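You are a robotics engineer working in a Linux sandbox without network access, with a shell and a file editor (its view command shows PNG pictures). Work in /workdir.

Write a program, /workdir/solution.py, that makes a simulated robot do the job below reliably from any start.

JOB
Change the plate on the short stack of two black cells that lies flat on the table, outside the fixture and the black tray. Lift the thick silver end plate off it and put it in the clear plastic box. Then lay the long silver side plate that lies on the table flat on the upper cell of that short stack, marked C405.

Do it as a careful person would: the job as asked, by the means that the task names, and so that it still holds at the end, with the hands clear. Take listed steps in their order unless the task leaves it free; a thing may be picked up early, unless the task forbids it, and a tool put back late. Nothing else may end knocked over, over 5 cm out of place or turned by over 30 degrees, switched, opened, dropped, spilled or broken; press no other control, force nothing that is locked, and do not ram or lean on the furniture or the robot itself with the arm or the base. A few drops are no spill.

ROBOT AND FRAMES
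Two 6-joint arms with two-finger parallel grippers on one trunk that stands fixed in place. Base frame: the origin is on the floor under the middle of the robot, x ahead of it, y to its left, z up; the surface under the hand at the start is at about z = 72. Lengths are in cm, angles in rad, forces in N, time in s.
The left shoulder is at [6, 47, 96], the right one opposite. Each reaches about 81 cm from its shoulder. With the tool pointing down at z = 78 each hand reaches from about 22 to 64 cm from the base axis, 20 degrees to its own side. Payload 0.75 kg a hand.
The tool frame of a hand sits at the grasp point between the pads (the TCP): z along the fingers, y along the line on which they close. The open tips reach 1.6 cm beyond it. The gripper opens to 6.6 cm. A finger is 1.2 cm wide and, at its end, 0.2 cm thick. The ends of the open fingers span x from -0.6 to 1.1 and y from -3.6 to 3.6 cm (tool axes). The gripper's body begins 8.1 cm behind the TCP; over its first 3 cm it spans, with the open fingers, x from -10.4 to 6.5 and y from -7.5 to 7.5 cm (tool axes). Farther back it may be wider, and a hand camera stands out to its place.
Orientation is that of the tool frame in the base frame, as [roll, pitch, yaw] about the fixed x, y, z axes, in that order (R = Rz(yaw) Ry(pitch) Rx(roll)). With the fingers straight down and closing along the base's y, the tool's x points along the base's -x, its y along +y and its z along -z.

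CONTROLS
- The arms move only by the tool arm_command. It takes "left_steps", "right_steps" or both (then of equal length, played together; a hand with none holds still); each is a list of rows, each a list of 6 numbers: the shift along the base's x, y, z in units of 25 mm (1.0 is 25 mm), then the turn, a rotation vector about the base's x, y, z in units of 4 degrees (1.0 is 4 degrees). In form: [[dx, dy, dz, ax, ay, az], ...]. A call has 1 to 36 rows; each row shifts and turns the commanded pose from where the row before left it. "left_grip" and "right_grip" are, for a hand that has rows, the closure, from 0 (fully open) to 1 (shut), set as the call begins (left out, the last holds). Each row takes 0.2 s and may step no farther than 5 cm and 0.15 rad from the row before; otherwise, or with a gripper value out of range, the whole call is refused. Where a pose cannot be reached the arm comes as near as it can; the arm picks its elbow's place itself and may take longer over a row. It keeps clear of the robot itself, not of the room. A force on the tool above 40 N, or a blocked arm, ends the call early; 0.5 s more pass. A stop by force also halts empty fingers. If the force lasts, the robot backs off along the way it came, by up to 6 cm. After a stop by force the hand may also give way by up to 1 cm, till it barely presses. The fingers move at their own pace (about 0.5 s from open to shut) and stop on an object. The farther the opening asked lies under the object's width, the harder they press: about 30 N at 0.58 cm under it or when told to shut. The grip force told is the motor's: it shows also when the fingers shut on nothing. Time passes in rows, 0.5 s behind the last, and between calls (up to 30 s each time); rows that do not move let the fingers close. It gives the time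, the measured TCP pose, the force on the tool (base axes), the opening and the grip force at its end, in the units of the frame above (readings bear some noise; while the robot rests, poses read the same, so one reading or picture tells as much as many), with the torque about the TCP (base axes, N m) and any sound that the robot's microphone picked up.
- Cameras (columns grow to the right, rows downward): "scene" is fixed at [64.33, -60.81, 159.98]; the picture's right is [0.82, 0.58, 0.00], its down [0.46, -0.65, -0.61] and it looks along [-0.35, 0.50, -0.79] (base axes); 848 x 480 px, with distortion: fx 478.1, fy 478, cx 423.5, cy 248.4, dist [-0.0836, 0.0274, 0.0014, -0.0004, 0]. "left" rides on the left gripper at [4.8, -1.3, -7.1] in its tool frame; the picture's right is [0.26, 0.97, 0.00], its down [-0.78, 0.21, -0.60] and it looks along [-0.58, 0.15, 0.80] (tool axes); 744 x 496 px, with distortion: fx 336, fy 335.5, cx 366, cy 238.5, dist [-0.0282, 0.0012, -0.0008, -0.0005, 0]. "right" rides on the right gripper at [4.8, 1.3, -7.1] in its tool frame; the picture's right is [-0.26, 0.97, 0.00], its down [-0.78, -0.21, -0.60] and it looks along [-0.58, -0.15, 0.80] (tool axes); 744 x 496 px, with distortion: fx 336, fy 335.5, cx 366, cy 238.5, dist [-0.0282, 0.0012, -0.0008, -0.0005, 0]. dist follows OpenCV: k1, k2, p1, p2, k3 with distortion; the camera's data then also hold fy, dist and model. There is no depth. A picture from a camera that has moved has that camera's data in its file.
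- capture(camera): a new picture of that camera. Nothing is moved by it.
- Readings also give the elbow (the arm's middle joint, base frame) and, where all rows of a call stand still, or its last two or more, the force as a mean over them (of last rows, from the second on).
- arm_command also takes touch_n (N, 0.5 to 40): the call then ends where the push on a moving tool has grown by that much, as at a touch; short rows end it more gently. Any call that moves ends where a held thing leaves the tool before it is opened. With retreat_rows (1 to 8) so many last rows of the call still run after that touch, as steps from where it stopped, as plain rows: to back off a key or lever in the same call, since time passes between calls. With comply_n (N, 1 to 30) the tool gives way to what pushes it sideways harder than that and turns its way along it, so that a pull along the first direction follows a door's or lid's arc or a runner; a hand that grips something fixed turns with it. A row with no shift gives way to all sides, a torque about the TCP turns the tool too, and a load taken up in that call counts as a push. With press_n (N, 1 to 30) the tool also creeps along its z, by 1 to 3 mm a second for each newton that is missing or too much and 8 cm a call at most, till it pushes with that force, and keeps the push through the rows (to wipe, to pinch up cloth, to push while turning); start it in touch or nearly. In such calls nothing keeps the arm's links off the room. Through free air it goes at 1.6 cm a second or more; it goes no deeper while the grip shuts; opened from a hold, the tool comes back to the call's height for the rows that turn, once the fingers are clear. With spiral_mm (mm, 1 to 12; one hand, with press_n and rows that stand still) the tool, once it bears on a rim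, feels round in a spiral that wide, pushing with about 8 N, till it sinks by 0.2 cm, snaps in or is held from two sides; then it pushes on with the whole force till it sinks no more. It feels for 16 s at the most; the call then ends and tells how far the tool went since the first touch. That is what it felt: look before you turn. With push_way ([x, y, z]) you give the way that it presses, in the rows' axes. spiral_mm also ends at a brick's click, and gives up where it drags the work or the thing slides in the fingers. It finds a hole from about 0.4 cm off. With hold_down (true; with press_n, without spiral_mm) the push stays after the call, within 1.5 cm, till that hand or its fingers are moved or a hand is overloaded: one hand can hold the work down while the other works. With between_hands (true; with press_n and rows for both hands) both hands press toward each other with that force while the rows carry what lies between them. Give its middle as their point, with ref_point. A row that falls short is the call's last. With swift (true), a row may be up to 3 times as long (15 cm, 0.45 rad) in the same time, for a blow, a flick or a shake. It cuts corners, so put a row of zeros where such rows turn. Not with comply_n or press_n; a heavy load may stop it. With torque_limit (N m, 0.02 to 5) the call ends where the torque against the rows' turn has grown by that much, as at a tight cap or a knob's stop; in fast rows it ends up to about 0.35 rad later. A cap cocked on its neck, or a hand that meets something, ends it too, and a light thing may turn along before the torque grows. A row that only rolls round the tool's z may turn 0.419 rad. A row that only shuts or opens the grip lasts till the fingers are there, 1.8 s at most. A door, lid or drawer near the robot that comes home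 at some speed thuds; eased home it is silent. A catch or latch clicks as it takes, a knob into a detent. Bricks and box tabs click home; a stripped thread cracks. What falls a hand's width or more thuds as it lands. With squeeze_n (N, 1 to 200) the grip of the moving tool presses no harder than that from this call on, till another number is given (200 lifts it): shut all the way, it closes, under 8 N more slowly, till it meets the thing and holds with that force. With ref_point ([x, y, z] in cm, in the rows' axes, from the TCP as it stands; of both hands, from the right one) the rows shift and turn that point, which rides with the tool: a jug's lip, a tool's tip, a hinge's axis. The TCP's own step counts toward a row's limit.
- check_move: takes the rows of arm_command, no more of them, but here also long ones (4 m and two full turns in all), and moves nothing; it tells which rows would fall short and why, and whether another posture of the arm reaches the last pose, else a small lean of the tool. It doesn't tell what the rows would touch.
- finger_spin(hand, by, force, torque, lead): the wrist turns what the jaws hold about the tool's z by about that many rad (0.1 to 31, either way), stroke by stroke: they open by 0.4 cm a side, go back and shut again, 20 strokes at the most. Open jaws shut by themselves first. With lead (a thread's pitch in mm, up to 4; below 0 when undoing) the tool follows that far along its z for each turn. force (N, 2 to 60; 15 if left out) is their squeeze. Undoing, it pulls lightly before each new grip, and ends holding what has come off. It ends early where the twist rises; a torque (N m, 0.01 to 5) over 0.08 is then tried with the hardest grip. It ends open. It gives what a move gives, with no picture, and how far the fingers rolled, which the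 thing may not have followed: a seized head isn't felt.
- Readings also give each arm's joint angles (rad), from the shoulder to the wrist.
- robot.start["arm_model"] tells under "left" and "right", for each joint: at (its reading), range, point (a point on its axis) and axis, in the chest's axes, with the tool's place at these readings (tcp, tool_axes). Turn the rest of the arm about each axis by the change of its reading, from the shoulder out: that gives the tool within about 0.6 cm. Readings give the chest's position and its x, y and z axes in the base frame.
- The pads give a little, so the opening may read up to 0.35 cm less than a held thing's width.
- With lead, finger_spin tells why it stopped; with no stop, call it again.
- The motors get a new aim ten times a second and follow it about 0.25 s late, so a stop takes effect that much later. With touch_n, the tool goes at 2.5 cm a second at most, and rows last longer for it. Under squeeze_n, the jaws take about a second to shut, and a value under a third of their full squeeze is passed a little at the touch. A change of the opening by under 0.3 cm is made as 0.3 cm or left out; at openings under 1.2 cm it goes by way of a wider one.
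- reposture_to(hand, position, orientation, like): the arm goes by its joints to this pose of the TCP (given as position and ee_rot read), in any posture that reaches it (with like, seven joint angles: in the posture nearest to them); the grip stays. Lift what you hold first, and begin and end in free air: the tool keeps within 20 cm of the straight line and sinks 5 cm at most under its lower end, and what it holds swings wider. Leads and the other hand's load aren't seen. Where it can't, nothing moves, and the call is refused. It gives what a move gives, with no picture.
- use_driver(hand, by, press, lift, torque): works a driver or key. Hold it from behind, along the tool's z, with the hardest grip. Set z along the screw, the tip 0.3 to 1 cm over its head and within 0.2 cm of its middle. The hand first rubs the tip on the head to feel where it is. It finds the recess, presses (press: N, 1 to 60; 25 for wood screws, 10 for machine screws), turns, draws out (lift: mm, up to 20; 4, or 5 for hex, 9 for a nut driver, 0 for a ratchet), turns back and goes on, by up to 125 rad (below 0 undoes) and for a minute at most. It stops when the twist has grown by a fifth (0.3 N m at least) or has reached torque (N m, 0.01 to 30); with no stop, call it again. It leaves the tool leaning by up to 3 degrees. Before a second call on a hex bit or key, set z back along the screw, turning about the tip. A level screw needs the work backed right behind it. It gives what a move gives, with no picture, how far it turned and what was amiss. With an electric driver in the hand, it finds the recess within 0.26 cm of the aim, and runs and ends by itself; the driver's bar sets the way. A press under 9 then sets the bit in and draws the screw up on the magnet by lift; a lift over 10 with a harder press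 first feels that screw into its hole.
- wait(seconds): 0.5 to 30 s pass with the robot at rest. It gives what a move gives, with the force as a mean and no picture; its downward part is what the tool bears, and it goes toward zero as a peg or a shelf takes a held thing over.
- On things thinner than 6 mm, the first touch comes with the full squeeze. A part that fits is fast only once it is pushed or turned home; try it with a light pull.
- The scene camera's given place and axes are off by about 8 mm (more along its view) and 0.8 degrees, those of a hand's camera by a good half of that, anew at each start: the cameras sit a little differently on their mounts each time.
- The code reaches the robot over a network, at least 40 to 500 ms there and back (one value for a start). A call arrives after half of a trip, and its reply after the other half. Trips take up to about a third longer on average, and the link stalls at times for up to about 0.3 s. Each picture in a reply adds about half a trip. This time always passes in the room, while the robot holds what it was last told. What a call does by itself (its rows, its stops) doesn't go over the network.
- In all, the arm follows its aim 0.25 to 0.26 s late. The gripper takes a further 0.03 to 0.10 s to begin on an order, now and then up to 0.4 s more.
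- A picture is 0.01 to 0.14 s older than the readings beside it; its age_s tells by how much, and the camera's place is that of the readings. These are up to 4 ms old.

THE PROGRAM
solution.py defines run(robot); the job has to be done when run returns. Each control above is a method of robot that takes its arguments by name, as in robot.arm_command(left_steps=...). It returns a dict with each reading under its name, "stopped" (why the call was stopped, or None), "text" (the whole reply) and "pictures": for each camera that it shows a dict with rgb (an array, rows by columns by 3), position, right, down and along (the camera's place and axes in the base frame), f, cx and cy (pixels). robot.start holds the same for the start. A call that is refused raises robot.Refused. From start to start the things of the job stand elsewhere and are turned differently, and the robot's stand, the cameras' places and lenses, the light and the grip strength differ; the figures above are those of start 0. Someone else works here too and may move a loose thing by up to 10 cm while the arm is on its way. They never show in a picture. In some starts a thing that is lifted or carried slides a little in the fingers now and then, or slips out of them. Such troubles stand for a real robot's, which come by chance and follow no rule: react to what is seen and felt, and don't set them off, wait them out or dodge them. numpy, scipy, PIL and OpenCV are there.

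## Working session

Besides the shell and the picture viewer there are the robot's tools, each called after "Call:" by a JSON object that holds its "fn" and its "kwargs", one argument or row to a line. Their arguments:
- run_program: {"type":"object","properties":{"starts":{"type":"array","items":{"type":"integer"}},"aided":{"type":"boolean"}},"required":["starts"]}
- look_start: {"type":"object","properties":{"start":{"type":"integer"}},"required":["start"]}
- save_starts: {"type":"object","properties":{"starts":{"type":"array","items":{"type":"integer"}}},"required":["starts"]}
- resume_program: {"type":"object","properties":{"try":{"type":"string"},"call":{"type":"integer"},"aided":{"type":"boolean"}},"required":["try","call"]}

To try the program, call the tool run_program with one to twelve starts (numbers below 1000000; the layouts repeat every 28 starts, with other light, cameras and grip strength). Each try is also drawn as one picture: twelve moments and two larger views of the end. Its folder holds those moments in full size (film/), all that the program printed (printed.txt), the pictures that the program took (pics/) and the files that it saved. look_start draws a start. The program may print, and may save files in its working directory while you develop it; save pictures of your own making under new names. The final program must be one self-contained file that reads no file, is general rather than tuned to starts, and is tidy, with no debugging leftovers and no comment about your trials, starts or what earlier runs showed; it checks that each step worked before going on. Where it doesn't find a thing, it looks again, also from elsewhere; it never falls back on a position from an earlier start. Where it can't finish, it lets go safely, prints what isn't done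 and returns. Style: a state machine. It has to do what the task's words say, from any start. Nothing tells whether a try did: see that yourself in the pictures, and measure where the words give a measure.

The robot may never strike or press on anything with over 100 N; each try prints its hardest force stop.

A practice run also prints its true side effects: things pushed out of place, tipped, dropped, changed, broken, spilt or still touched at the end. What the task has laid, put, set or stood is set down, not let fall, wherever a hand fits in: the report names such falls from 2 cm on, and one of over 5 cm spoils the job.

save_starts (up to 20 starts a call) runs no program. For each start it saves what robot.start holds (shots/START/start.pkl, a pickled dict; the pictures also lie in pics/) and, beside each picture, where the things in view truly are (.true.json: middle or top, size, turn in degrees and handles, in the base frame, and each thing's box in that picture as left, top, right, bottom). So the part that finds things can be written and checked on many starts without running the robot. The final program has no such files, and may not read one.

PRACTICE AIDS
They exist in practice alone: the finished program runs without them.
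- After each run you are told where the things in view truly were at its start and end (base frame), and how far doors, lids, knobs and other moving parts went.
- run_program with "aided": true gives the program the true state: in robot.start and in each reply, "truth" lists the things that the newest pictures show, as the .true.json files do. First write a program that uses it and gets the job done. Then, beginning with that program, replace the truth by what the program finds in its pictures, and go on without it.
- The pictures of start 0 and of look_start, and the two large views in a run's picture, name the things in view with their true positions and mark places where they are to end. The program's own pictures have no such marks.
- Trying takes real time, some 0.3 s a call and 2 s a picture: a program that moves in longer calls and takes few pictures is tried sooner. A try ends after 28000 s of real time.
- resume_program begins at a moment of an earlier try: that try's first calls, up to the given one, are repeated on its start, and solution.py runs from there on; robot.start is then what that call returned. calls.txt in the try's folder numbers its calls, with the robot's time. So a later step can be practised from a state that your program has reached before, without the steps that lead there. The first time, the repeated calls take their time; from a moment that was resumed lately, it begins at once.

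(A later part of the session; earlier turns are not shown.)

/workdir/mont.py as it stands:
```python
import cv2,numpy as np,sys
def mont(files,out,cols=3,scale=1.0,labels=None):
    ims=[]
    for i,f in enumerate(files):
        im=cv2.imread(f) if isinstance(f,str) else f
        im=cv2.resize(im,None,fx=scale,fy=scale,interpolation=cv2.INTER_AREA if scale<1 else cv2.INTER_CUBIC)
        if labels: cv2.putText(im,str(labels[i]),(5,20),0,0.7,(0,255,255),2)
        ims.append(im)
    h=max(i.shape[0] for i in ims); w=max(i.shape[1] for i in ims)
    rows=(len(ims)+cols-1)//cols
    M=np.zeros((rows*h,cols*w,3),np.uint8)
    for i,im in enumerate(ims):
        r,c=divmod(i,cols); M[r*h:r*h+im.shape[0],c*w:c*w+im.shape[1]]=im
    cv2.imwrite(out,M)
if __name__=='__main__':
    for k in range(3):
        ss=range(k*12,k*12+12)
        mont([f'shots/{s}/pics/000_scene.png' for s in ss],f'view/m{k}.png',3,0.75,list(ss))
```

```bash
cd /workdir && cat src/f_job.py; cat dev/diag.py; cat build.sh
```

```text
# ---------------------------------------------------------------- the job

STACK_TOP = TABLE + STACK.size[2]
BOX_FLOOR = TABLE + 0.4
BUTTON_TOP = TABLE + 8
WORK_AREA = (18, 76, -52, 50)
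CONSOLE_AREA = (30, 75, 25, 62)
LOOKOUTS = {END_PLATE: [(54, -3), (44, -22), (44, 18)], STACK: [(54, -3), (50, -15), (50, 12)],
            BOX: [(40, -26), (42, -8), (45, -40)], SIDE_PLATE: [(46, 22), (54, 0), (50, 38), (42, -15)]}

# How far a fit may stray from its guess: the thing's shift and turn, then the camera's turn.
SCENE_SPREAD = np.r_[1, 1, 1, np.radians([0, 0, 2, 0, 0, 0])]
AFAR_SPREAD = np.r_[1.5, 1.5, 0.7, np.radians([0, 0, 4, 3.5, 3.5, 0])]
CLOSE_SPREAD = np.r_[0.7, 0.7, 0.5, np.radians([0, 0, 2, 1.5, 1.5, 0])]
CARRIED_SPREAD = np.r_[1.2, 1.2, 1, np.radians([5, 5, 3, 0, 0, 0])]
GOOD, WEAK = 0.41, 0.32  # match qualities that are enough anywhere, and where the thing is expected
ATTEMPTS = 10


def spots_on(thing, rows):
    """Rows of (x, y, z, yaw, cost) in a thing's frame, as spots in the base frame."""
    rows = np.array(rows)
    return np.c_[thing.world(rows[:, :3]), rows[:, 3] + thing.yaw, rows[:, 4]]


def apart(a, b):
    """The distance between two places, seen from above."""
    return length(a[..., :2] - b[..., :2])


def alike(thing, other, distance):
    return other is not None and (apart(thing.position, other.position) < distance
                                  and abs(wrap(thing.yaw - other.yaw, math.pi)) < (4 + 1.5 * distance) * DEG)


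def along_sight(camera, point, z):
    """The point at a height that a camera sees in the same direction as the given one."""
    ray = point - camera.position
    return point + ray * (z - point[2]) / ray[2]


class Job:
    """The state machine. Each state is a method that returns the next one."""

    def __init__(self, robot):
        self.robot = robot
        self.arms = [Arm(robot, "left"), Arm(robot, "right")]
        self.things = {}  # by shape, in the frame in which the scene camera sees them
        self.button = None
        self.shape = self.leg = self.launch = self.stops = None
        self.rounds = 0
        self.failures = []  # the state and the leg of each setback

    def run(self):
        state = self.survey
        while state:
            try:
                state = state()
            except Setback as setback:
                print(f"Setback: {setback}.")
                self.failures.append((state, self.leg))
                state = self.recover if len(self.failures) <= ATTEMPTS + 2 else self.give_up

    # ---- seeing

    def scene_view(self):
        view = View(self.robot.capture(camera="scene")["pictures"]["scene"])
        return view.without([body for arm in self.arms for body in arm.bodies()], 4)

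    def hand_view(self, arm):
        view = View(self.robot.capture(camera=arm.side)["pictures"][arm.side], arm.tcp)
        view.camera.position += arm.shift
        view.camera = view.camera.turned(arm.R @ arm.R_read.T)
        return view.without(arm.fingers(), 14)

    def regions(self, shape, area):
        """The parts of an area in which a shape could be, each with the height at which it would lie."""
        regions = [(overlap(area, WORK_AREA), TABLE)]
        if shape in HANDLING:
            stack = self.things.get(STACK)
            regions.append((overlap(area, around(stack.position, 10) if stack else WORK_AREA), STACK_TOP))
        return [(area, z) for area, z in regions if (area[::2] < area[1::2]).all()]

    def level(self, thing):
        """The height of what a thing lies on."""
        if thing.shape in (STACK, BOX):
            return TABLE
        if thing.position[2] > (TABLE + STACK_TOP) / 2:
            return STACK_TOP
        return BOX_FLOOR if BOX in self.things and self.in_box(thing) else TABLE

    def match(self, view, shape, spread, area=None):
        """Where a view shows a shape: at its last known place, unless it fits clearly better elsewhere."""
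        known, eye = self.things.get(shape), view.camera.position
        others = [thing for other, thing in self.things.items() if other not in (shape, BOX) and not (
            other is STACK and known and length(thing.middle - eye) > length(known.middle - eye) - 3)]
        view = view.without([thing.world(thing.shape.corners) for thing in others], 2)
        matches = [Matcher(view, known, spread).best(3000)] if known else []
        plain = shape is STACK and known and (matches[0].quality > GOOD or matches[0].share < 0.6)
        if not plain:  # the stack has too few edges to be sought anew without need
            matches += search(view, shape, self.regions(shape, around(known.position, 13) if area is None else area), spread)
        match = max(matches, key=lambda m: m.evidence * (1.25 if alike(m.thing, known, 3) else 1), default=None)
        return match if match and match.quality > (WEAK if alike(match.thing, known, 4.5) else GOOD) else None

    def notice(self, scene, shape, area=None):
        """Note where the scene camera sees a shape; tells whether it does."""
        match = self.match(scene, shape, SCENE_SPREAD, area)
        if match:
            position = along_sight(scene.camera, match.thing.position, self.level(match.thing))
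            self.things[shape] = Thing(shape, position, rz(match.thing.yaw))
        return bool(match)

    def inspect(self, arm, shape, spread, drift, area=None):
        """Measure a shape with a hand's camera; tells whether it is seen.

        Up to `drift`, a difference from its known place is put down to the arm's readings, which are corrected.
        """
        match = self.match(self.hand_view(arm), shape, spread, area)
        if not match:
            return False
        seen, thing = match.thing, self.things.get(shape)
        if not alike(seen, thing, drift):
            thing = Thing(shape, np.r_[seen.position[:2], self.level(seen)], rz(seen.yaw))
        turn = rz(wrap(thing.yaw - seen.yaw, math.pi))
        if not arm.correct(thing.position + turn @ (arm.tcp - seen.position), turn @ match.turn @ arm.R):
            return False
        self.things[shape] = thing
        return True

    def look_from_above(self, place):
        """Hold the nearer hand high over a place on the table; gives its arm."""
        arm = self.arms[int(place[1] < -2)]
        span = place - arm.shoulder[:2]
        bearing = math.atan2(span[1], span[0])
        x, y, _ = arm.shoulder + max(length(span) - 19, 26) * unit(bearing)
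        self.travel(arm, arm.within_reach(np.array([x, y, TABLE + 27, bearing, -12 * DEG, 0]), 53))
        return arm

    def look_for(self, shape):
        """Search for a shape with the hands' cameras."""
        for place in [thing.position[:2] for thing in self.things.values() if thing.shape is shape] + LOOKOUTS[shape]:
            if self.inspect(self.look_from_above(place), shape, AFAR_SPREAD, 0, around(place, 18)):
                return
        raise Setback(f"the {shape.name} isn't to be seen")

    def find(self, scene, shape):
        """Locate a shape if it is new or has just been handled; otherwise only see whether it has been moved."""
        known, plate = shape in self.things, self.things.get(END_PLATE)
        if known and (self.notice(scene, shape) or shape is not self.shape):
            return
        beneath = shape is STACK and plate.position[2] == STACK_TOP
        if not self.notice(scene, shape, around(plate.position, 3) if beneath else WORK_AREA):
            self.look_for(shape)
            self.notice(scene, shape)

    def check_load(self, scene):
        """Correct the arm's readings and the grip by where the scene camera sees the held part."""
        arm, grip = self.leg[:2]
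        match = Matcher(scene, self.held(), CARRIED_SPREAD).best(4000)
        if match.quality > WEAK:
            tips = along_sight(scene.camera, match.thing.world(grip[:3]), arm.pose[2])
            arm.correct(arm.tcp + tips - arm.pose[:3], arm.R)
            self.leg = self.leg._replace(grip=grip._replace(heading=arm.pose[3] - match.thing.yaw))

    def held(self):
        spot = held_spot(self.leg.arm.pose, self.leg.grip)
        return Thing(self.shape, spot[:3], rz(spot[3]))

    # ---- moving

    def room(self, arm, load=None):
        """An arm's surroundings, for the empty hand or with a shape as its load."""
        obstacles = [TABLE_TOP, PLATFORM, TRUNK, Block((13, -28 * arm.outward), (9, 20), 200, 0)]
        obstacles += [obstacle_of(thing) for shape, thing in self.things.items() if shape is not load]
        if STACK in self.things:  # the fixture and its hoses stand behind the stack
            middle = self.things[STACK].position
            obstacles += [Block(middle + [51, -23, 0], (30, 40), 200, 0), Block(middle + [44, -42, 0], (30, 40), TABLE + 7, 0)]
        if self.button is not None:  # the console, and its row of controls
            obstacles += [Block(self.button + [2.5, 11, 0], (8.5, 19), TABLE + 5.5, 0),
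                          Block(self.button + [0, 11, 0], (4, 15), BUTTON_TOP + 1.5, 0)]
        return Room(arm, obstacles, HANDLING[load].reach if load else FREE_REACH)

    def park(self, arm):
        rest = np.r_[arm.shift + [13, 24 * arm.outward, TABLE + 32], -75 * DEG * arm.outward, 0, 0]
        if length(arm.pose[:3] - rest[:3]) > 5:
            self.go(arm, rest, 3)

    def go(self, arm, pose, tolerance):
        stops = self.room(arm).route(arm.pose, pose)
        if stops is None:
            raise Setback(f"the {arm.side} arm has no clear way")
        for stop in stops[:-1]:
            arm.move(stop, 2)
        arm.move(pose, tolerance)

    def travel(self, arm, pose):
        """Move an empty hand, with the other one out of the way."""
        for other in self.arms:
            if other is not arm:
                self.park(other)
        self.go(arm, pose, 1.5)

    def let_go(self, arm):
        arm.grip(arm.opening + 1.4)
        arm.follow(raised(arm.pose, 3), 3.5)
        arm.grip(FULL_OPENING)

    # ---- choosing

    def destinations(self):
        """Where the part is to end, and where on the table it may be set down on the way, to be taken anew."""
        stack, shifts = self.things[STACK], (-1.0, -0.5, 0, 0.5, 1.0)
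        if self.shape is END_PLATE:
            goals = spots_on(self.things[BOX], [[x, 0, BOX_FLOOR - TABLE, yaw, (x / 3) ** 2]
                                                for x, yaw in grid(range(-2, 3), (0, math.pi))])
        else:
            goals = spots_on(stack, [[x, y, STACK.size[2], yaw * DEG + half, (yaw / 15) ** 2 + x * x + y * y]
                                     for x, y, yaw, half in grid(shifts, shifts, range(-40, 41, 5), (0, math.pi))])
        stages = grid(range(30, 59, 4), range(-8, 33, 4), [TABLE], np.arange(0, 360, 15) * DEG, [3])
        rooms = self.rooms()
        goals = rooms[0].resting(self.shape, goals)
        return np.r_[goals, onward(rooms, self.shape, stages, goals)]

    def rooms(self):
        return [self.room(arm, self.shape) for arm in self.arms]

    def options(self):
        """The legs that could come next."""
        part, rooms = self.things[self.shape], self.rooms()
        spots = self.destinations()
        options = legs(rooms, part, spots, True)
        if HANDLING[self.shape].draw:
            options += legs(rooms, part, onward(rooms, self.shape, slides(part.spot, 6.5) + [0, 0, 0, 0, 1], spots), False)
        return options

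    def plan(self):
        """Choose the arm, the grip and the spot for the part's next move; tells whether it starts as it did before."""
        def cost(leg):
            return leg.cost - same_start(leg, self.leg) + 0.7 * sum(same_start(leg, failed) for _, failed in self.failures)

        for leg in sorted(self.options(), key=cost)[:25]:
            room, grip = self.room(leg.arm, self.shape), leg.grip
            if not leg.carried or room.carry_route(self.shape, grip, room.launch(self.shape, grip, leg.pick), leg.spot):
                kept, self.leg = same_start(leg, self.leg), leg
                return kept
        raise Setback(f"there is no safe way to move the {self.shape.name}")

    def reroute(self, first):
        """Choose the spot for the part in the hand, and the stops on the way there from a pose."""
        leg, room, spots = self.leg, self.room(self.leg.arm, self.shape), self.destinations()
        change = apart(spots, leg.spot) / 15 + abs(wrap(spots[:, 3] - leg.spot[3])) / 2
        costs = room.place_costs(spots, leg.grip)[:, 0] + change
        for i in np.argsort(costs)[:min(12, np.isfinite(costs).sum())]:
            self.leg, self.stops = leg._replace(spot=spots[i]), room.carry_route(self.shape, leg.grip, first, spots[i])
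            if self.stops:
                return
        raise Setback(f"there is no clear way for the {self.shape.name}")

    def viewpoint(self, arm, thing, heading):
        """A pose, with about this heading, from which the hand's camera sees all of a thing."""
        farther, turn, lean = grid((0, 4, 8, 14), np.arange(-60, 61, 15) * DEG, np.arange(0, 41, 10) * DEG).T
        poses = np.c_[np.zeros((len(lean), 3)), heading + turn, lean, 0 * lean]
        distance = 10 + 0.9 * thing.shape.size[0] + farther
        poses[:, :3] = thing.position - np.einsum("nij,nj->ni", orientation(poses), LENS + distance[:, None] * SIGHT - TIP)
        room = self.room(arm)
        cost = room.pose_cost(poses, FREE_REACH - 1.5) + 16 * np.maximum(1 - room.hand_gap(poses) / 7, 0) ** 2
        return poses[np.argmin(cost + farther / 15 + turn ** 2 + 2 * lean ** 2)]

    # ---- what is done

    def in_box(self, thing):
        inside = self.things[BOX].local(thing.position)
        return abs(inside[0]) < 10 and abs(inside[1]) < 7 and inside[2] < 3

    def boxed(self):
        return END_PLATE in self.things and BOX in self.things and self.in_box(self.things[END_PLATE])

    def laid(self):
        plate, stack = self.things.get(SIDE_PLATE), self.things.get(STACK)
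        return bool(plate and stack) and apart(plate.position, stack.position) < 2.2 and plate.position[2] == STACK_TOP

    # ---- states

    def survey(self):
        """With both hands out of the way, find the things of the job and the console beside them."""
        for arm in self.arms:
            self.park(arm)
        scene = self.scene_view()
        for shape in (END_PLATE, STACK, BOX, SIDE_PLATE):
            self.find(scene, shape)
        if self.button is None:
            self.button = red_button(scene, CONSOLE_AREA, BUTTON_TOP)
        if self.button is None:
            self.button = red_button(self.hand_view(self.look_from_above((52, 44))), CONSOLE_AREA, BUTTON_TOP)
        return self.choose

    def choose(self):
        self.shape = END_PLATE if not self.boxed() else SIDE_PLATE if not self.laid() else None
        if self.shape is None:
            return self.finish
        self.leg, self.rounds = None, self.rounds + 1
        if self.rounds > 2 * ATTEMPTS:
            return self.give_up
        self.plan()
        return self.approach

    def approach(self):
        """Look at the part from a little way off, with the hand that is to take it."""
        for _ in range(4):
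            arm, part = self.leg.arm, self.things[self.shape]
            self.travel(arm, self.viewpoint(arm, part, self.leg.pick[3]))
            self.notice(self.scene_view(), self.shape)
            if alike(part, self.things[self.shape], 3) and not self.inspect(arm, self.shape, AFAR_SPREAD, 4.5):
                raise Setback(f"the {self.shape.name} isn't where it was")
            self.plan()
            if self.leg.arm is arm and alike(part, self.things[self.shape], 3):
                return self.hover
        raise Setback(f"the {self.shape.name} can't be approached")

    def hover(self):
        """Hold the fingers over the grip, and correct their place by close looks."""
        arm, part = self.leg.arm, self.things[self.shape]
        for _ in range(4):
            self.go(arm, self.room(arm).over(self.leg.pick, 4.5), 0.6)
            before = arm.tcp
            if not self.inspect(arm, self.shape, CLOSE_SPREAD, 2):
                raise Setback(f"the {self.shape.name} isn't under the hand")
            kept = self.plan()
            if self.leg.arm is not arm or self.things[self.shape] is not part:
                return self.approach
            if kept and length(arm.tcp - before) < 1.2:
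                return self.grasp
        raise Setback(f"the hand doesn't settle over the {self.shape.name}")

    def grasp(self):
        arm, grip, pick = self.leg[:3]
        arm.grip(grip.width + 3)
        arm.move(raised(pick, 2.8), 0.25)
        if arm.lower(pick) > 0.7:
            raise Setback("the fingers landed on something")
        arm.grip(0)
        if not max(EMPTY, grip.width - 0.4) < arm.opening < grip.width + 0.4:
            raise Setback(f"the fingers missed the {self.shape.name}")
        arm.loaded = True
        if not self.leg.carried:
            return self.draw
        self.launch = self.room(arm, self.shape).launch(self.shape, grip, np.r_[arm.pose[:2], pick[2:]])
        self.reroute(self.launch)
        return self.lift

    def draw(self):
        """Shift a part that lies out of reach for lifting to where it can be lifted."""
        arm, place = self.leg.arm, hand_pose(self.leg.spot, self.leg.grip)
        arm.follow(raised(place, 1.5))
        if not arm.is_at(place, 1):
            arm.follow(place)
        self.things[self.shape] = self.held()
        self.let_go(arm)
        return self.survey

    def lift(self):
        self.leg.arm.take_up(3)
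        self.leg.arm.follow(self.launch, HANDLING[self.shape].slack - 3)
        return self.carry

    def carry(self):
        for stop in self.stops:
            self.leg.arm.move(stop, 1.2)
            if apart(stop, self.stops[-1]) < 6:
                return self.aim

    def aim(self):
        """From over the spot, see where the part and the things round it really are."""
        arm, scene = self.leg.arm, self.scene_view()
        self.check_load(scene)
        self.things[self.shape] = self.held()
        self.notice(scene, BOX if self.shape is END_PLATE else STACK)
        self.reroute(arm.pose)
        return self.set_down if apart(arm.pose, self.stops[-1]) < 10 else self.carry

    def set_down(self):
        arm, place = self.leg.arm, hand_pose(self.leg.spot, self.leg.grip)
        for stop in self.stops:
            arm.move(stop, 0.5)
        if arm.lower(place) > 1.8 + 0.5 * min(3, sum(state == self.set_down for state, _ in self.failures)):
            arm.follow(raised(arm.pose, 3), HANDLING[self.shape].slack)
            raise Setback(f"the {self.shape.name} met something on the way down")
        self.things[self.shape] = Thing(self.shape, self.leg.spot[:3], rz(self.leg.spot[3]))
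        self.let_go(arm)
        return self.survey

    def recover(self):
        """Go on with a part that has left its place; otherwise let go and begin again from a fresh look."""
        state, patient = self.failures[-1][0], len(self.failures) < ATTEMPTS
        for arm in self.arms:
            if arm.loaded and patient and state not in (self.grasp, self.draw):
                return self.lift if state == self.lift else self.aim
            if arm.loaded:
                arm.lower(np.r_[arm.pose[:2], TABLE, arm.pose[3:]])
            if arm.closure == 1:
                self.things[self.shape] = self.held()
            if arm.closure > 0:
                self.let_go(arm)
        return self.survey if patient else self.give_up

    def finish(self):
        for arm in self.arms:
            self.park(arm)
        print("Done: the end plate is in the box and the side plate lies on the stack.")

    def give_up(self):
        if not self.boxed():
            print("Not done: the end plate isn't in the box.")
        if not self.laid():
            print("Not done: the side plate isn't laid on the stack.")


def run(robot):
    Job(robot).run()


# ======== diagnostics (development only)
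import pickle, time, traceback
np.set_printoptions(suppress=True, precision=2, linewidth=200)
LOG = []; TRUE = {}; CUR = {}
def truth_things(tl):
    T = {}
    for t in tl or []:
        if 'foot_top_z' not in t or 'yaw' not in t: continue
        p = np.array([*t['centre'][:2], t['foot_top_z'][0]]); R = rz(np.radians(t['yaw'])); th = None
        if t['name'] == 'end plate': th = Thing(END_PLATE, p, R)
        if t['name'] == 'side plate': th = Thing(SIDE_PLATE, p, R)
        if t['name'] == 'reject box': th = Thing(BOX, p, R)
        if t['name'] == 'battery cell' and 77.5 < t['centre'][2] < 80 and abs(t['centre'][1]) < 15 and t['centre'][0] < 64 and t.get('tilt', 0) < 20: th = Thing(STACK, [p[0], p[1] - 0.2, 72], R)
        if th: th.raw = t; T[th.shape] = th
    return T
class Spy:
    def __init__(s, r): s.r = r; s.start = r.start; s.Refused = r.Refused; s.t = 0; s.n = 0; s.pics = 0; TRUE.update(truth_things(r.start.get('truth')))
    def arm_command(s, **k):
        r = s.r.arm_command(**k); s.t = r['t']; s.n += 1
        if r['stopped']: print('   STOP', s.n, r['stopped'][:90])
        extra = [l for l in r['text'].split('\n') if 'sound' in l.lower() or 'heard' in l.lower()]
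        if extra: print('   SOUND', s.n, extra)
        side = 'left' if 'left_steps' in k else 'right'
        LOG.append(('cmd', side, np.sum(k[side + '_steps'], 0), len(k[side + '_steps']), {a: b for a, b in r.items() if a.startswith(side) or a in ('t', 'stopped')}, np.array(k[side + '_steps'])))
        return r
    def capture(s, camera):
        r = s.r.capture(camera=camera); s.n += 1; s.pics += 1; TRUE.update(truth_things(r.get('truth')))
        job = CUR['job']; pic = dict(r['pictures'][camera]); pic['rgb'] = cv2.imencode('.png', pic['rgb'])[1]
        LOG.append(('pic', camera, pic, r.get('truth'), [(a.tcp, a.R_read, a.twist, a.opening, a.shift) for a in job.arms], CUR.get('state'),
                    {sh.name: (t.position.copy(), t.yaw) for sh, t in job.things.items()}, job.leg and tuple(job.leg.grip), job.shape and job.shape.name))
        return r
def terr(th):
    tr = TRUE.get(th.shape)
    if tr is None: return f'at {th.position.round(1)} {th.yaw / DEG:.0f}'
    return f'err {(th.position - tr.position).round(1)} {wrap(th.yaw - tr.yaw, math.pi) / DEG:.0f}'
def ps(p): return f'{p[:3].round(1)} {(np.r_[wrap(p[3]), p[4:]] / DEG).round()}'
def wrapm(cls, name, before=None, after=None):
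    f = getattr(cls, name)
    def g(self, *a, **k):
        if before: before(self, *a, **k)
        r = f(self, *a, **k)
        if after: after(self, r, *a, **k)
        return r
    setattr(cls, name, g)
PEEK = False
for _n in ('survey', 'choose', 'approach', 'hover', 'grasp', 'draw', 'lift', 'carry', 'aim', 'set_down', 'recover', 'finish', 'give_up'):
    def _b(self, _n=_n):
        CUR['state'] = _n; print(f'[{_n}] call {self.robot.n} t {self.robot.t:.0f}')
        if PEEK and _n in ('lift', 'draw', 'aim'):
            self.robot.capture(self.leg.arm.side)
    wrapm(Job, _n, _b)
_Mbest = Matcher.best
def _best(self, *a):
    m = _Mbest(self, *a); CUR.setdefault('q', []).append(m.quality); return m
Matcher.best = _best
def _match(self, m, view, shape, *a):
    print(f'    #{self.robot.pics} {shape.name}', f'q{m.quality:.2f} s{m.share:.2f} {terr(m.thing)}' if m else f'NONE q{max(CUR["q"], default=0):.2f}'); CUR['q'] = []
wrapm(Job, 'match', lambda *a: CUR.update(q=[]), _match)
def _plan(self, r):
    l = self.leg; pl = hand_pose(l.spot, l.grip)
    if not r: print(f'    plan {l.arm.side} c{l.cost:.1f} {"carry" if l.carried else "draw"} grip {np.array(l.grip[:2]).round(1)} pick {ps(l.pick)} place {ps(pl)} reach {l.arm.posture(np.array([l.pick, pl])).reach.round(1)}')
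wrapm(Job, 'plan', None, _plan)
wrapm(Job, 'reroute', None, lambda self, r, f: print('    route', [ps(s) for s in self.stops[-1:]], len(self.stops), 'from', ps(f), 'R %.1f' % self.leg.arm.posture(f).reach))
wrapm(Arm, 'correct', None, lambda self, r, *a: print('    shift', self.shift.round(1), 'twist', (cv2.Rodrigues(self.twist)[0].ravel() / DEG).round(1), '' if r else 'REJECTED'))
wrapm(Job, 'check_load', lambda *a: CUR.update(q=[]), lambda self, r, s: print('    load q%.2f' % CUR['q'][-1], terr(self.held())))
def _low(self, r, pose):
    e = self.pose - pose; e[3] = wrap(e[3]); print(f'    lowered: off {e[:3].round(1)} {(e[3:] / DEG).round(1)}')
wrapm(Arm, 'lower', None, _low)
wrapm(Arm, 'grip', None, lambda self, r, o: o == 0 and print('    shut', self.opening))
import io, contextlib
def run(robot):
    spy = CUR['spy'] = Spy(robot); job = CUR['job'] = Job(spy); t0 = time.process_time(); out = io.StringIO()
    with contextlib.redirect_stdout(out):
        try: job.run()
        except Exception: print('CRASH', traceback.format_exc())
    open('diag.txt', 'w').write(out.getvalue())
    print('\n'.join(l[:110] for l in out.getvalue().split('\n') if l.startswith(('Setback', 'Done', 'Not', 'CRASH', '   STOP', '   SOUND')))[-700:])
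    print('calls', spy.n, 'pics', spy.pics, 't', spy.t, 'cpu %.0f' % (time.process_time() - t0), 'legs', out.getvalue().count('[grasp]'))
    pickle.dump((robot.start['arm_model'], {k: v for k, v in robot.start.items() if k not in ('pictures',)}, LOG), open('log.pkl', 'wb'))
#!/bin/sh
cd /workdir
if [ "$1" = final ]; then cat src/*.py > solution.py; else cat src/*.py dev/diag.py > solution.py; fi
python3 -c "import solution" && wc -l solution.py
```

Call:
{"fn": "run_program", "kwargs": {
  "starts": [0,1,2,5],
  "aided": true
}}

```text
start 0: the program ran to its end; ended at 226 s after 101 calls; force stops 0; side effects: none; picture: runs/023_start0/film.png
truly, at the start (base frame, cm): end plate middle [54.7, -8.0, 82.0], turned -90.0 degrees; reject box middle [38.0, -30.0, 80.1], turned 0.0 degrees; side plate middle [34.0, 21.1, 72.8], turned 88.0 degrees; battery cell middle [53.0, -7.8, 78.7], turned 0.0 degrees; battery cell middle [53.0, -7.8, 74.2], turned 0.0 degrees
truly, at the end (base frame, cm): end plate middle [38.1, -30.2, 73.4], turned 2.0 degrees; reject box middle [38.0, -30.0, 80.1], turned 0.0 degrees; side plate middle [53.4, -8.4, 81.8], turned 0.0 degrees; battery cell middle [53.0, -7.8, 78.7], turned 0.0 degrees
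truly, parts that move: tall yellow clamp slides from 0 (shut) to 20 (open) mm: 0 at the start, 0 to 0 on the way, 0 at the end; short yellow clamp slides from 0 (shut) to 20 (open) mm: 0 at the start, 0 to 0 on the way, 0 at the end; near black pusher slides from 0 (shut) to 20 (open) mm: 0 at the start, 0 to 0 on the way, 0 at the end; far black pusher slides from 0 (shut) to 12 (open) mm: 0 at the start, 0 to 0 on the way, 0 at the end; red stop button slides from 0 (shut) to 8 (open) mm: 0 at the start, 0 to 0 on the way, 0 at the end; rear clamp switch turns from 0 (shut) to 90 (open) degrees: 0 at the start, 0 to 0 on the way, 0 at the end; front clamp switch turns from 0 (shut) to 90 (open) degrees: 0 at the start, 0 to 0 on the way, 0 at the end; side clamp switch turns from 0 (shut) to 90 (open) degrees: 0 at the start, 0 to 0 on the way, 0 at the end
Setback: the fingers missed the side plate.
Done: the end plate is in the box and the side plate lies on the stack.
calls 101 pics 15 t 225.9 cpu 41 legs 3

start 1: the program ran to its end; ended at 353 s after 146 calls; force stops 1, the hardest at 40 N; side effects: none; picture: runs/023_start1/film.png
truly, at the start (base frame, cm): end plate middle [59.8, -3.0, 82.0], turned -90.0 degrees; reject box middle [38.5, -29.2, 80.1], turned -8.0 degrees; side plate middle [50.8, 22.9, 72.8], turned 130.0 degrees; battery cell middle [58.0, -2.8, 78.7], turned 0.0 degrees; battery cell middle [58.0, -2.8, 74.2], turned 0.0 degrees
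truly, at the end (base frame, cm): end plate middle [39.4, -29.4, 73.4], turned 173.0 degrees; reject box middle [38.5, -29.2, 80.1], turned -8.0 degrees; side plate middle [58.1, -3.4, 81.8], turned 174.0 degrees; battery cell middle [58.0, -2.8, 78.7], turned 0.0 degrees
truly, parts that move: red stop button slides from 0 (shut) to 8 (open) mm: 0 at the start, 0 to 0 on the way, 0 at the end; rear clamp switch turns from 0 (shut) to 90 (open) degrees: 0 at the start, 0 to 0 on the way, 0 at the end; front clamp switch turns from 0 (shut) to 90 (open) degrees: 0 at the start, 0 to 0 on the way, 0 at the end; side clamp switch turns from 0 (shut) to 90 (open) degrees: 0 at the start, 0 to 0 on the way, 0 at the end; tall yellow clamp slides from 0 (shut) to 20 (open) mm: 0 at the start, 0 to 0 on the way, 0 at the end; short yellow clamp slides from 0 (shut) to 20 (open) mm: 0 at the start, 0 to 0 on the way, 0 at the end; near black pusher slides from 0 (shut) to 20 (open) mm: 0 at the start, 0 to 0 on the way, 0 at the end; blue reset button slides from 0 (shut) to 4 (open) mm: -0 at the start, -0 to -0 on the way, -0 at the end
   STOP 56 stopped in row 11 (right hand): the force on the tool passed its limit at 40 N (the readin
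   STOP 99 stopped in row 14 (left hand): the held thing left the tool; the commanded pose is now the
Setback: the part slipped out of the fingers.
Done: the end plate is in the box and the side plate lies on the stack.
calls 146 pics 20 t 352.3 cpu 52 legs 4

start 2: the program ran to its end; ended at 348 s after 173 calls; force stops 1, the hardest at 40 N; side effects: none; picture: runs/023_start2/film.png
truly, at the start (base frame, cm): end plate middle [59.8, -3.0, 82.0], turned -90.0 degrees; reject box middle [43.0, -25.0, 80.1], turned 0.0 degrees; side plate middle [49.6, 14.7, 72.8], turned 21.0 degrees; battery cell middle [58.0, -2.8, 78.7], turned 0.0 degrees; battery cell middle [58.0, -2.8, 74.2], turned 0.0 degrees
truly, at the end (base frame, cm): end plate middle [43.6, -24.9, 73.4], turned 179.0 degrees; reject box middle [42.8, -25.4, 80.1], turned 2.0 degrees; side plate middle [58.5, 2.1, 81.8], turned -2.0 degrees; battery cell middle [58.1, -2.8, 78.7], turned 0.0 degrees
truly, parts that move: blue reset button slides from 0 (shut) to 4 (open) mm: -0 at the start, -0 to -0 on the way, -0 at the end; console power switch turns from 0 (shut) to 90 (open) degrees: 90 at the start, 90 to 90 on the way, 90 at the end; red stop button slides from 0 (shut) to 8 (open) mm: 0 at the start, 0 to 0 on the way, 0 at the end; rear clamp switch turns from 0 (shut) to 90 (open) degrees: 0 at the start, 0 to 0 on the way, 0 at the end; front clamp switch turns from 0 (shut) to 90 (open) degrees: 0 at the start, 0 to 0 on the way, 0 at the end; side clamp switch turns from 0 (shut) to 90 (open) degrees: 0 at the start, 0 to 0 on the way, 0 at the end; tall yellow clamp slides from 0 (shut) to 20 (open) mm: 0 at the start, 0 to 0 on the way, 0 at the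 end; short yellow clamp slides from 0 (shut) to 20 (open) mm: 0 at the start, 0 to 0 on the way, 0 at the end
   STOP 45 stopped in row 16 (right hand): the force on the tool passed its limit at 40 N (the readin
   STOP 46 stopped in row 3 (right hand): the held thing left the tool; the commanded pose is now the
Setback: the part slipped out of the fingers.
Done: the end plate is in the box and the side plate lies on the stack.
calls 173 pics 29 t 347.8 cpu 76 legs 5

start 5: the program ran to its end; ended at 694 s after 317 calls; force stops 0; side effects: side plate was let fall 5 cm into its place; picture: runs/023_start5/film.png
truly, at the start (base frame, cm): end plate middle [59.8, -3.0, 82.0], turned -90.0 degrees; reject box middle [34.8, -26.6, 80.1], turned -89.0 degrees; side plate middle [37.8, 24.3, 72.8], turned -103.0 degrees; battery cell middle [58.0, -2.8, 78.7], turned 0.0 degrees
truly, at the end (base frame, cm): end plate middle [35.7, -25.7, 73.4], turned -89.0 degrees; reject box middle [34.8, -26.6, 80.1], turned -89.0 degrees; side plate middle [58.0, 7.4, 76.5], turned -180.0 degrees; battery cell middle [58.0, -2.9, 78.7], turned 0.0 degrees
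truly, parts that move: rear clamp switch turns from 0 (shut) to 90 (open) degrees: 0 at the start, 0 to 0 on the way, 0 at the end; front clamp switch turns from 0 (shut) to 90 (open) degrees: 0 at the start, 0 to 0 on the way, 0 at the end; side clamp switch turns from 0 (shut) to 90 (open) degrees: 0 at the start, 0 to 0 on the way, 0 at the end; console power switch turns from 0 (shut) to 90 (open) degrees: 90 at the start, 90 to 90 on the way, 90 at the end; red stop button slides from 0 (shut) to 8 (open) mm: 0 at the start, 0 to 0 on the way, 0 at the end; blue reset button slides from 0 (shut) to 4 (open) mm: -0 at the start, -0 to -0 on the way, -0 at the end; tall yellow clamp slides from 0 (shut) to 20 (open) mm: 0 at the start, 0 to 0 on the way, 0 at the end; short yellow clamp slides from 0 (shut) to 20 (open) mm: 0 at the start, 0 to 0 on the way, 0 at the end
OP 111 stopped in row 20 (left hand): the held thing left the tool; the commanded pose is now the
Setback: the part slipped out of the fingers.
Setback: the side plate isn't under the hand.
   STOP 193 stopped in row 6 (left hand): the held thing left the tool; the commanded pose is now the 
Setback: the part slipped out of the fingers.
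Setback: the fingers landed on something.
Setback: there is no safe way to move the side plate.
Setback: there is no safe way to move the side plate.
Setback: there is no safe way to move the side plate.
Setback: there is no safe way to move the side plate.
Setback: there is no safe way to move the side plate.
Not done: the side plate isn't laid on the stack.
calls 317 pics 55 t 684.0 cpu 150 legs 9
```

```bash
cd /workdir && cat runs/023_start2/diag.txt | cut -c1-200
```

```text
[survey] call 0 t 0
    #1 end plate q0.55 s1.00 err [ 1.5 -1.2 -1. ] 1
    #1 stack q0.69 s0.71 err [ 1.8 -1.1 -0.6] 1
    #1 box q0.45 s0.94 err [2.9 1.1 1.5] 3
    #1 side plate q0.62 s0.85 err [ 1.3 -1.1 -0.6] 1
[choose] call 8 t 18
    plan left c14.1 draw grip [8.3 1.9] pick [59.4  4.9 81.5] [-14.  40.   0.] place [59.2  6.3 81.5] [-39.  40.   0.] reach [56.2 53.8]
[approach] call 8 t 18
    #3 end plate q0.56 s1.00 err [ 1.5 -1.  -0.8] 1
    #4 end plate q0.58 s0.90 err [ 0.9  2.9 -1.1] 5
    shift [ 1.1 -2.3  1.1] twist [-2.3 -2.5  6.3] 
[hover] call 12 t 24
    #5 end plate q0.58 s0.43 err [ 1.9  0.1 -0. ] 3
    shift [ 1.  -2.6  1.1] twist [ 0.4 -3.9  6.6] 
[grasp] call 15 t 32
    lowered: off [0.1 0.1 0.4] [0.1 0.1 0.2]
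    shut 1.58
[draw] call 21 t 43
[survey] call 25 t 54
    #6 end plate q0.49 s1.00 err [ 1.6 -1.2 -0.8] 1
    #6 stack q0.70 s0.59 err [ 1.8 -1.3 -0.9] 1
    #6 box q0.45 s0.94 err [2.9 1.  1.4] 3
    #6 side plate q0.62 s0.85 err [ 1.3 -1.1 -0.5] 1
[choose] call 28 t 62
    plan right c5.3 carry grip [0.6 0. ] pick [56.4 -0.7 81.5] [46. 35.  0.] place [ 48.1 -25.3  72.9] [ 3. 35.  0.] reach [57.  37.4]
[approach] call 28 t 62
    #7 end plate q0.52 s1.00 err [ 1.6 -0.9 -0.5] 1
    #8 end plate q0.58 s0.77 err [-0.5  0.4  0. ] 3
    shift [ 2.1 -0.8 -0. ] twist [-4.2  0.6  2.9] 
[hover] call 32 t 71
    #9 end plate q0.55 s0.43 err [ 1.5 -0.2 -0.1] 2
    shift [ 2.3 -1.1  0. ] twist [-3.8 -0.7  3.9] 
[grasp] call 35 t 79
    lowered: off [ 0.2  0.1 -0.2] [ 0.1  0.6 -0.3]
    shut 0.58
    route ['[ 48.1 -25.3  76.9] [ 3. 35.  0.]'] 3 from [46.7 -0.4 83. ] [46. 35.  0.] R 50.3
[lift] call 43 t 92
   STOP 45 stopped in row 16 (right hand): the force on the tool passed its limit at 40 N (the readin
   STOP 46 stopped in row 3 (right hand): the held thing left the tool; the commanded pose is now the
Setback: the part slipped out of the fingers.
[recover] call 46 t 100
[survey] call 49 t 104
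    #10 end plate q0.50 s0.84 err [ 2.  -0.1  1.1] 2
    #10 stack q0.62 s1.00 err [ 1.7 -1.3 -1. ] 1
    #10 box q0.44 s0.96 err [2.9 1.  1.4] 3
    #10 side plate q0.63 s0.68 err [ 1.3 -1.1 -0.6] 1
[choose] call 52 t 111
    plan right c0.4 carry grip [0.2 0. ] pick [42.4 -1.3 72.5] [71. 20.  0.] place [ 45.7 -25.4  72.9] [ 3. 20.  0.] reach [51.6 39.1]
[approach] call 52 t 111
    #11 end plate q0.50 s0.83 err [2.1 0.2 1.5] 2
    #12 end plate q0.64 s0.77 err [ 3.  -2.5  0.3] -1
    shift [ 1.2  0.2 -0.3] twist [-1.4  5.4  0.9] 
[hover] call 56 t 119
    #13 end plate q0.58 s0.42 err [0.9 0.2 0.6] 3
    shift [ 1.8 -0.9 -0.9] twist [-0.3  3.5  2.2] 
    #14 end plate q0.51 s0.43 err [ 1.7 -0.8  0.1] 2
    shift [ 1.7 -1.  -1. ] twist [-0.4  3.5  2.3] 
[grasp] call 63 t 133
    lowered: off [-0.  -0.  -0.2] [-0.1 -0.1  0.3]
    shut 0.72
    route ['[ 45.6 -25.5  76.9] [ 3. 15.  0.]'] 3 from [36.5 -5.3 74. ] [16. 15.  0.] R 47.2
[lift] call 70 t 144
[carry] call 72 t 149
[aim] call 74 t 156
    shift [ 2.4 -2.  -1. ] twist [-0.4  3.5  2.3] 
    load q0.54 err [ 2.  -1.5  0. ] 0
    #15 box q0.46 s0.78 err [ 2.1 -0.3 -0. ] 0
    route ['[ 45.1 -25.6  76.9] [ 3. 15.  0.]'] 2 from [ 46.4 -25.8  96.4] [ 3. 15.  2.] R 45.0
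[set_down] call 75 t 156
    lowered: off [ 0.3  0.1 -0.5] [-0.1  0.6  0.4]
[survey] call 87 t 173
    #16 end plate NONE q0.29
    #16 end plate NONE q0.31
    #17 end plate q0.63 s1.00 err [ 2.9 -2.8 -1.3] 1
    shift [ 2.4 -2.   0.3] twist [-4.1  1.6  1.7] 
    #17 end plate NONE q0.29
    #17 stack q0.66 s1.00 err [ 1.7 -1.2 -0.9] 1
    #17 box q0.43 s0.79 err [2.5 1.7 1.9] 0
    #17 side plate q0.64 s0.84 err [ 1.3 -1.2 -0.8] 1
[choose] call 93 t 186
    plan left c2.2 carry grip [-1.6  5.3] pick [47.6 18.2 72.2] [22. 45.  0.] place [59.1  2.5 81.2] [-9. 45.  0.] reach [42.7 55.5]
[approach] call 93 t 186
    #18 side plate q0.64 s0.84 err [ 1.3 -1.1 -0.6] 1
    #19 side plate q0.66 s0.89 err [ 0.7 -1.6  1. ] -1
    shift [ 2.  -2.3  0.1] twist [ 1.3 -5.1  4.3] 
[hover] call 99 t 203
    #20 side plate q0.65 s0.40 err [ 2.4  1.  -0.5] 4
    shift [ 1.2 -3.8  0.6] twist [ 3.9 -1.8  6. ] 
    #21 side plate q0.62 s0.40 err [ 1.4 -0.7  0. ] 1
    shift [ 1.3 -3.8  0.6] twist [ 4.  -1.6  5.9] 
[grasp] call 107 t 220
    lowered: off [ 0.2 -0.2  0.4] [ 0.8  0.5 -1. ]
    shut 0.16
    route ['[59.1  2.  86.6] [-9. 45.  0.]'] 3 from [47.9 17.9 75.2] [22. 45.  0.] R 42.7
[lift] call 115 t 232
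[carry] call 117 t 235
[aim] call 119 t 242
    shift [ 1.1 -2.5  0.6] twist [ 4.  -1.6  5.9] 
    load q0.62 err [ 1.6 -0.6  0.7] 2
    #22 stack q0.61 s0.63 err [ 1.6 -1.1 -0.5] 1
    route ['[58.6  2.3 86.6] [-10.  45.   0.]'] 2 from [59.2  4.7 90.4] [-7. 45. -3.] R 54.8
[set_down] call 120 t 242
    lowered: off [ 0.3 -0.1 -0.2] [ 0.2  0.7 -0.3]
[survey] call 134 t 264
    #23 end plate NONE q0.30
    #23 stack q0.44 s0.58 err [ 1.6  2.4 -0. ] -0
    #23 box q0.43 s0.77 err [ 2.3 -0.4  0.6] 0
    #23 side plate q0.64 s1.00 err [ 1.7 -0.8 -0.4] 1
[choose] call 137 t 276
    plan left c1.7 carry grip [-1.6  5.3] pick [58.9  2.3 81.2] [-9. 45.  0.] place [58.6  4.8 81.2] [-5. 45.  0.] reach [55.8 54.5]
[approach] call 137 t 276
    #24 side plate q0.64 s1.00 err [ 1.7 -0.8 -0.4] 1
    #25 side plate q0.62 s0.83 err [ 0.7 -1.7  0.1] -3
    shift [ 1.4 -2.2  0.5] twist [-4.3 -2.7  4.8] 
[hover] call 141 t 285
    #26 side plate q0.67 s0.43 err [ 2.8  0.6 -0.7] 5
    shift [ 0.8 -3.   1.2] twist [ 0.3 -2.9  6.9] 
    #27 side plate q0.66 s0.40 err [ 1.6 -0.5  0.1] 1
    shift [ 0.9 -2.9  1. ] twist [ 0.6 -3.5  6.5] 
[grasp] call 147 t 302
    lowered: off [-0.  -0.1  0.3] [ 0.2  0.3 -0.3]
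    shut 0.16
    route ['[58.1  4.7 86.6] [-0. 45.  0.]'] 2 from [57.9  3.1 84.2] [-9. 45.  0.] R 54.1
[lift] call 154 t 313
[carry] call 156 t 318
[aim] call 157 t 320
    shift [ 1.2 -2.2  1. ] twist [ 0.6 -3.5  6.5] 
    load q0.65 err [ 1.7 -0.   0.9] 1
    #28 stack q0.45 s0.74 err [ 1.6  2.7 -4. ] 0
    route ['[58.6  7.7 86.6] [-1. 45.  0.]'] 2 from [58.3  3.8 86.1] [-10.  44.   1.] R 54.6
[set_down] call 158 t 320
    lowered: off [ 0.2 -0.   0.3] [ 0.8  0.4 -0.5]
[survey] call 169 t 338
    #29 end plate NONE q0.30
    #29 stack q0.43 s0.43 err [1.8 3.5 0. ] -1
    #29 box q0.44 s0.82 err [ 2.1 -0.3  0.7] -2
    #29 side plate q0.67 s1.00 err [ 1.6 -0.7 -0.4] 1
[choose] call 173 t 348
[finish] call 173 t 348
Done: the end plate is in the box and the side plate lies on the stack.
```

View /workdir/runs/023_start2/film.png

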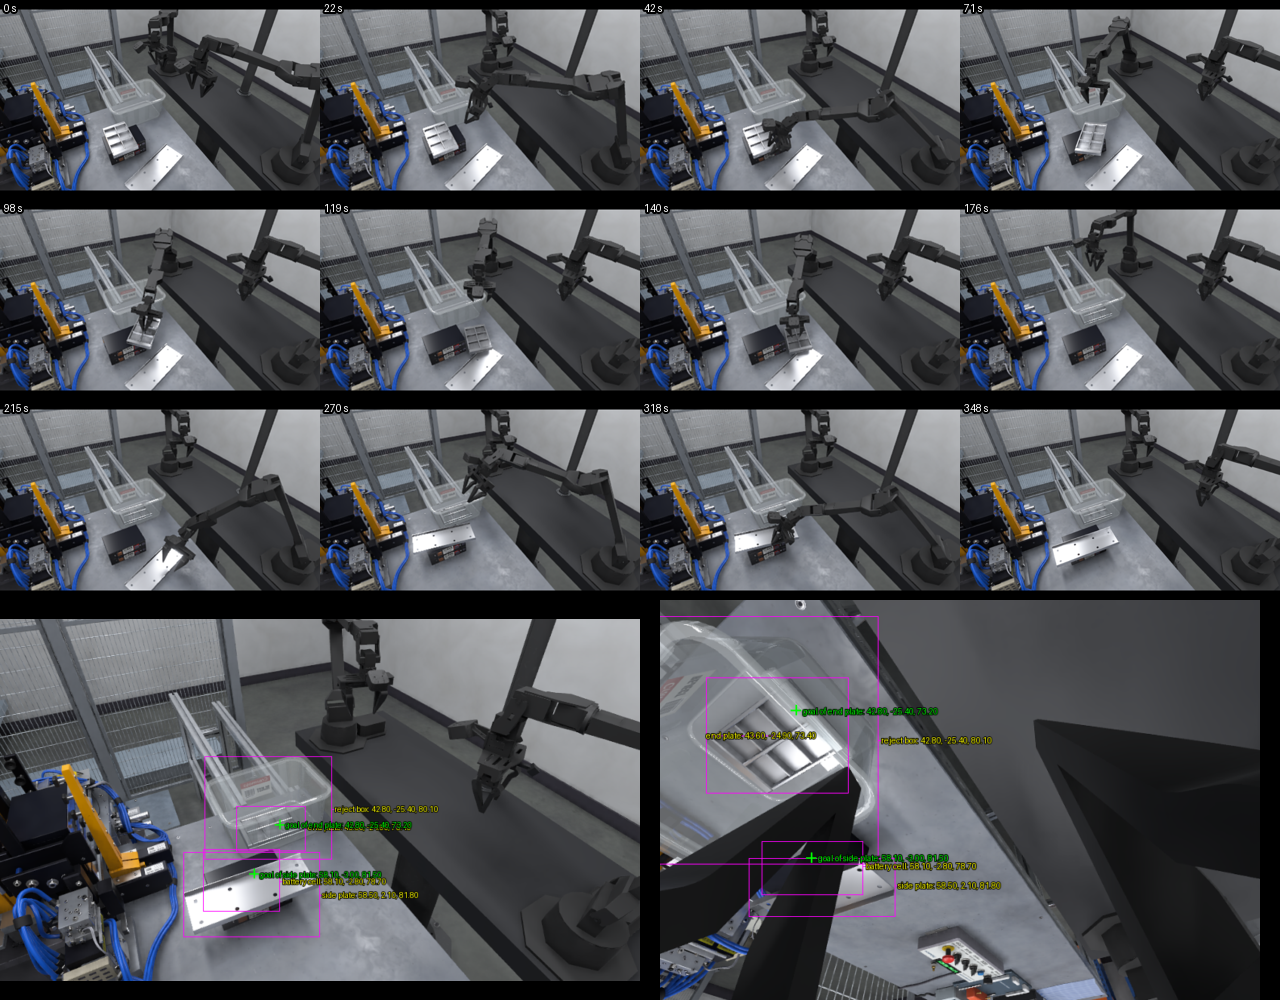

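```bash
cd /workdir && cat dev/rp.py; cat dev/fr.py; sed -n 40,50p runs/023_start2/calls.txt | cut -c1-250; ls runs/023_start2/film
```

```text
import sys,json,time,pickle,glob; sys.path.insert(0,'/workdir')
for f in sorted(glob.glob('/workdir/src/*.py')): exec(compile(open(f).read(),f,'exec'))
from mont import mont
np.set_printoptions(suppress=True,precision=2,linewidth=220)
_s=open('/workdir/dev/diag.py').read(); exec(_s[_s.index('def truth_things'):_s.index('class Spy')])
class Fake:
    def __init__(s,start): s.start=start
def load(run):
    _,start,L=pickle.load(open(glob.glob(f'/workdir/runs/{run}*/log.pkl')[0] if '/' not in run else run,'rb')); return start,L
def pics(run):
    start,L=load(run); out=[]; T=truth_things(start.get('truth'))
    for e in L:
        if e[0]!='pic': continue
        _,cam,pic,truth,arms,state,things,shift,shape=e[:9]
        pic=dict(pic); T=dict(T); T.update(truth_things(truth))
        A=[Arm(Fake(start),s) for s in('left','right')]
        for a,x in zip(A,arms): a.tcp,a.R_read,a.twist,a.opening=x[:4]; a.shift=x[4] if len(x)>4 else np.zeros(3); a.shoulder=a.shoulder+a.shift
        out.append(dict(cam=cam,pic=pic,T=T,arms=A,state=state,things=things,grip=shift,shape=shape,arm=A[cam=='right'],n=len(out)+1,run=run))
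    return out
def picture(p):
    pic=dict(p['pic']); pic['rgb']=cv2.imdecode(pic['rgb'],1); return pic
def view_of(p,twist=True,margin=14):
    pic=picture(p)
    if p['cam']=='scene': return View(pic).without([b for a in p['arms'] for b in a.bodies()],4)
    a=p['arm']; v=View(pic,a.tcp); v.camera.position+=a.shift
    if not twist: a.twist=np.eye(3)
    v.camera=v.camera.turned(a.R@a.R_read.T); return v.without(a.fingers(),margin)
def draw(view,items,scale=1):
    im=view.rgb[...,::-1].copy(); im[view.free==0]=im[view.free==0]//4*3+np.array([50,0,0],np.uint8)
    im=cv2.resize(im,None,fx=scale,fy=scale,interpolation=cv2.INTER_CUBIC)
    for th,cam,col in items:
        P,_=seen_edges(th,cam)
        for u in cam.project(th.world(P)):
            if abs(u).max()<5000: cv2.circle(im,tuple(np.round((u+0.5)*scale-0.5).astype(int)),1,col,-1)
    return im
SH={s.name:s for s in(END_PLATE,SIDE_PLATE,BOX,STACK)}
def cmds(run,a=0,b=999):
    start,L=load(run); A={s:Arm(Fake(start),s) for s in('left','right')}
    for i,e in enumerate(L):
        if e[0]=='cmd' and a<=i+1<=b:
            s=e[1]; r=e[4]; arm=A[s]; arm.read(r); p=arm.pose; P=arm.posture(p)
            print(i+1,s[0],e[3],'d',e[2][:3]*2.5,'p',p[:3],(p[3:]/DEG).round(0),'reach %.1f bend %.0f'%(P.reach,P.wrist_bend/DEG),'F',r[s+'_ft_force'],'w',r[s+'_grip_width'],(r['stopped'] or '')[:22])
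exec(open('/workdir/dev/rp.py').read())
def fk(model,q,chest):
    P=np.array(model['point'],float);A=np.array(model['axis'],float);tcp=np.array(model['tcp'],float);q0=np.array(model['at'])
    for i in range(len(q)):
        R=rot(A[i]*(q[i]-q0[i])); 
        P[i+1:]=(P[i+1:]-P[i])@R.T+P[i]; A[i+1:]=A[i+1:]@R.T; tcp=R@(tcp-P[i])+P[i]
    return P+chest,A,tcp+chest
def taus(run):
    start,L=load(run); out=[]; last={}
    for i,e in enumerate(L):
        if e[0]!='cmd': continue
        s=e[1]; r=e[4]; q=np.array(r[s+'_joint angles']); P,A,t=fk(start['arm_model'][s],q,start['chest position'])
        F=np.array(r[s+'_ft_force']);M=np.array(r[s+'_ft_torque'])
        tau=np.array([a@(np.cross((t-p)/100,F)+M) for p,a in zip(P,A)])
        dq=q-last.get(s,q); last[s]=q
        arm=Arm(Fake(start),s); arm.read(r)
        out.append((i+1,s,q,dq,tau,r[s+'_grip_width'],F,arm.posture(arm.pose).reach,r['stopped']))
    return out
if __name__=='__main__':
    for o in taus(sys.argv[1]):
        if int(sys.argv[2])<=o[0]<=int(sys.argv[3]): print(o[0],o[1][0],'dq',o[3][[0,1,3,5]],'tau',o[4].round(1),'w',o[5],'|F| %.0f R %.1f'%(np.linalg.norm(o[6]),o[7]),'STOP'*bool(o[8]))
40 88.0 s arm_command
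41 88.9 s arm_command
42 89.9 s arm_command
43 91.5 s arm_command
44 93.8 s arm_command
45 97.5 s arm_command
46 99.5 s arm_command
47 100.9 s arm_command
48 102.5 s arm_command
49 104.2 s arm_command
50 107.2 s arm_command
00_0s.png
01_22s.png
02_42s.png
03_71s.png
04_98s.png
05_119s.png
06_140s.png
07_176s.png
08_215s.png
09_270s.png
10_318s.png
11_348s.png
```

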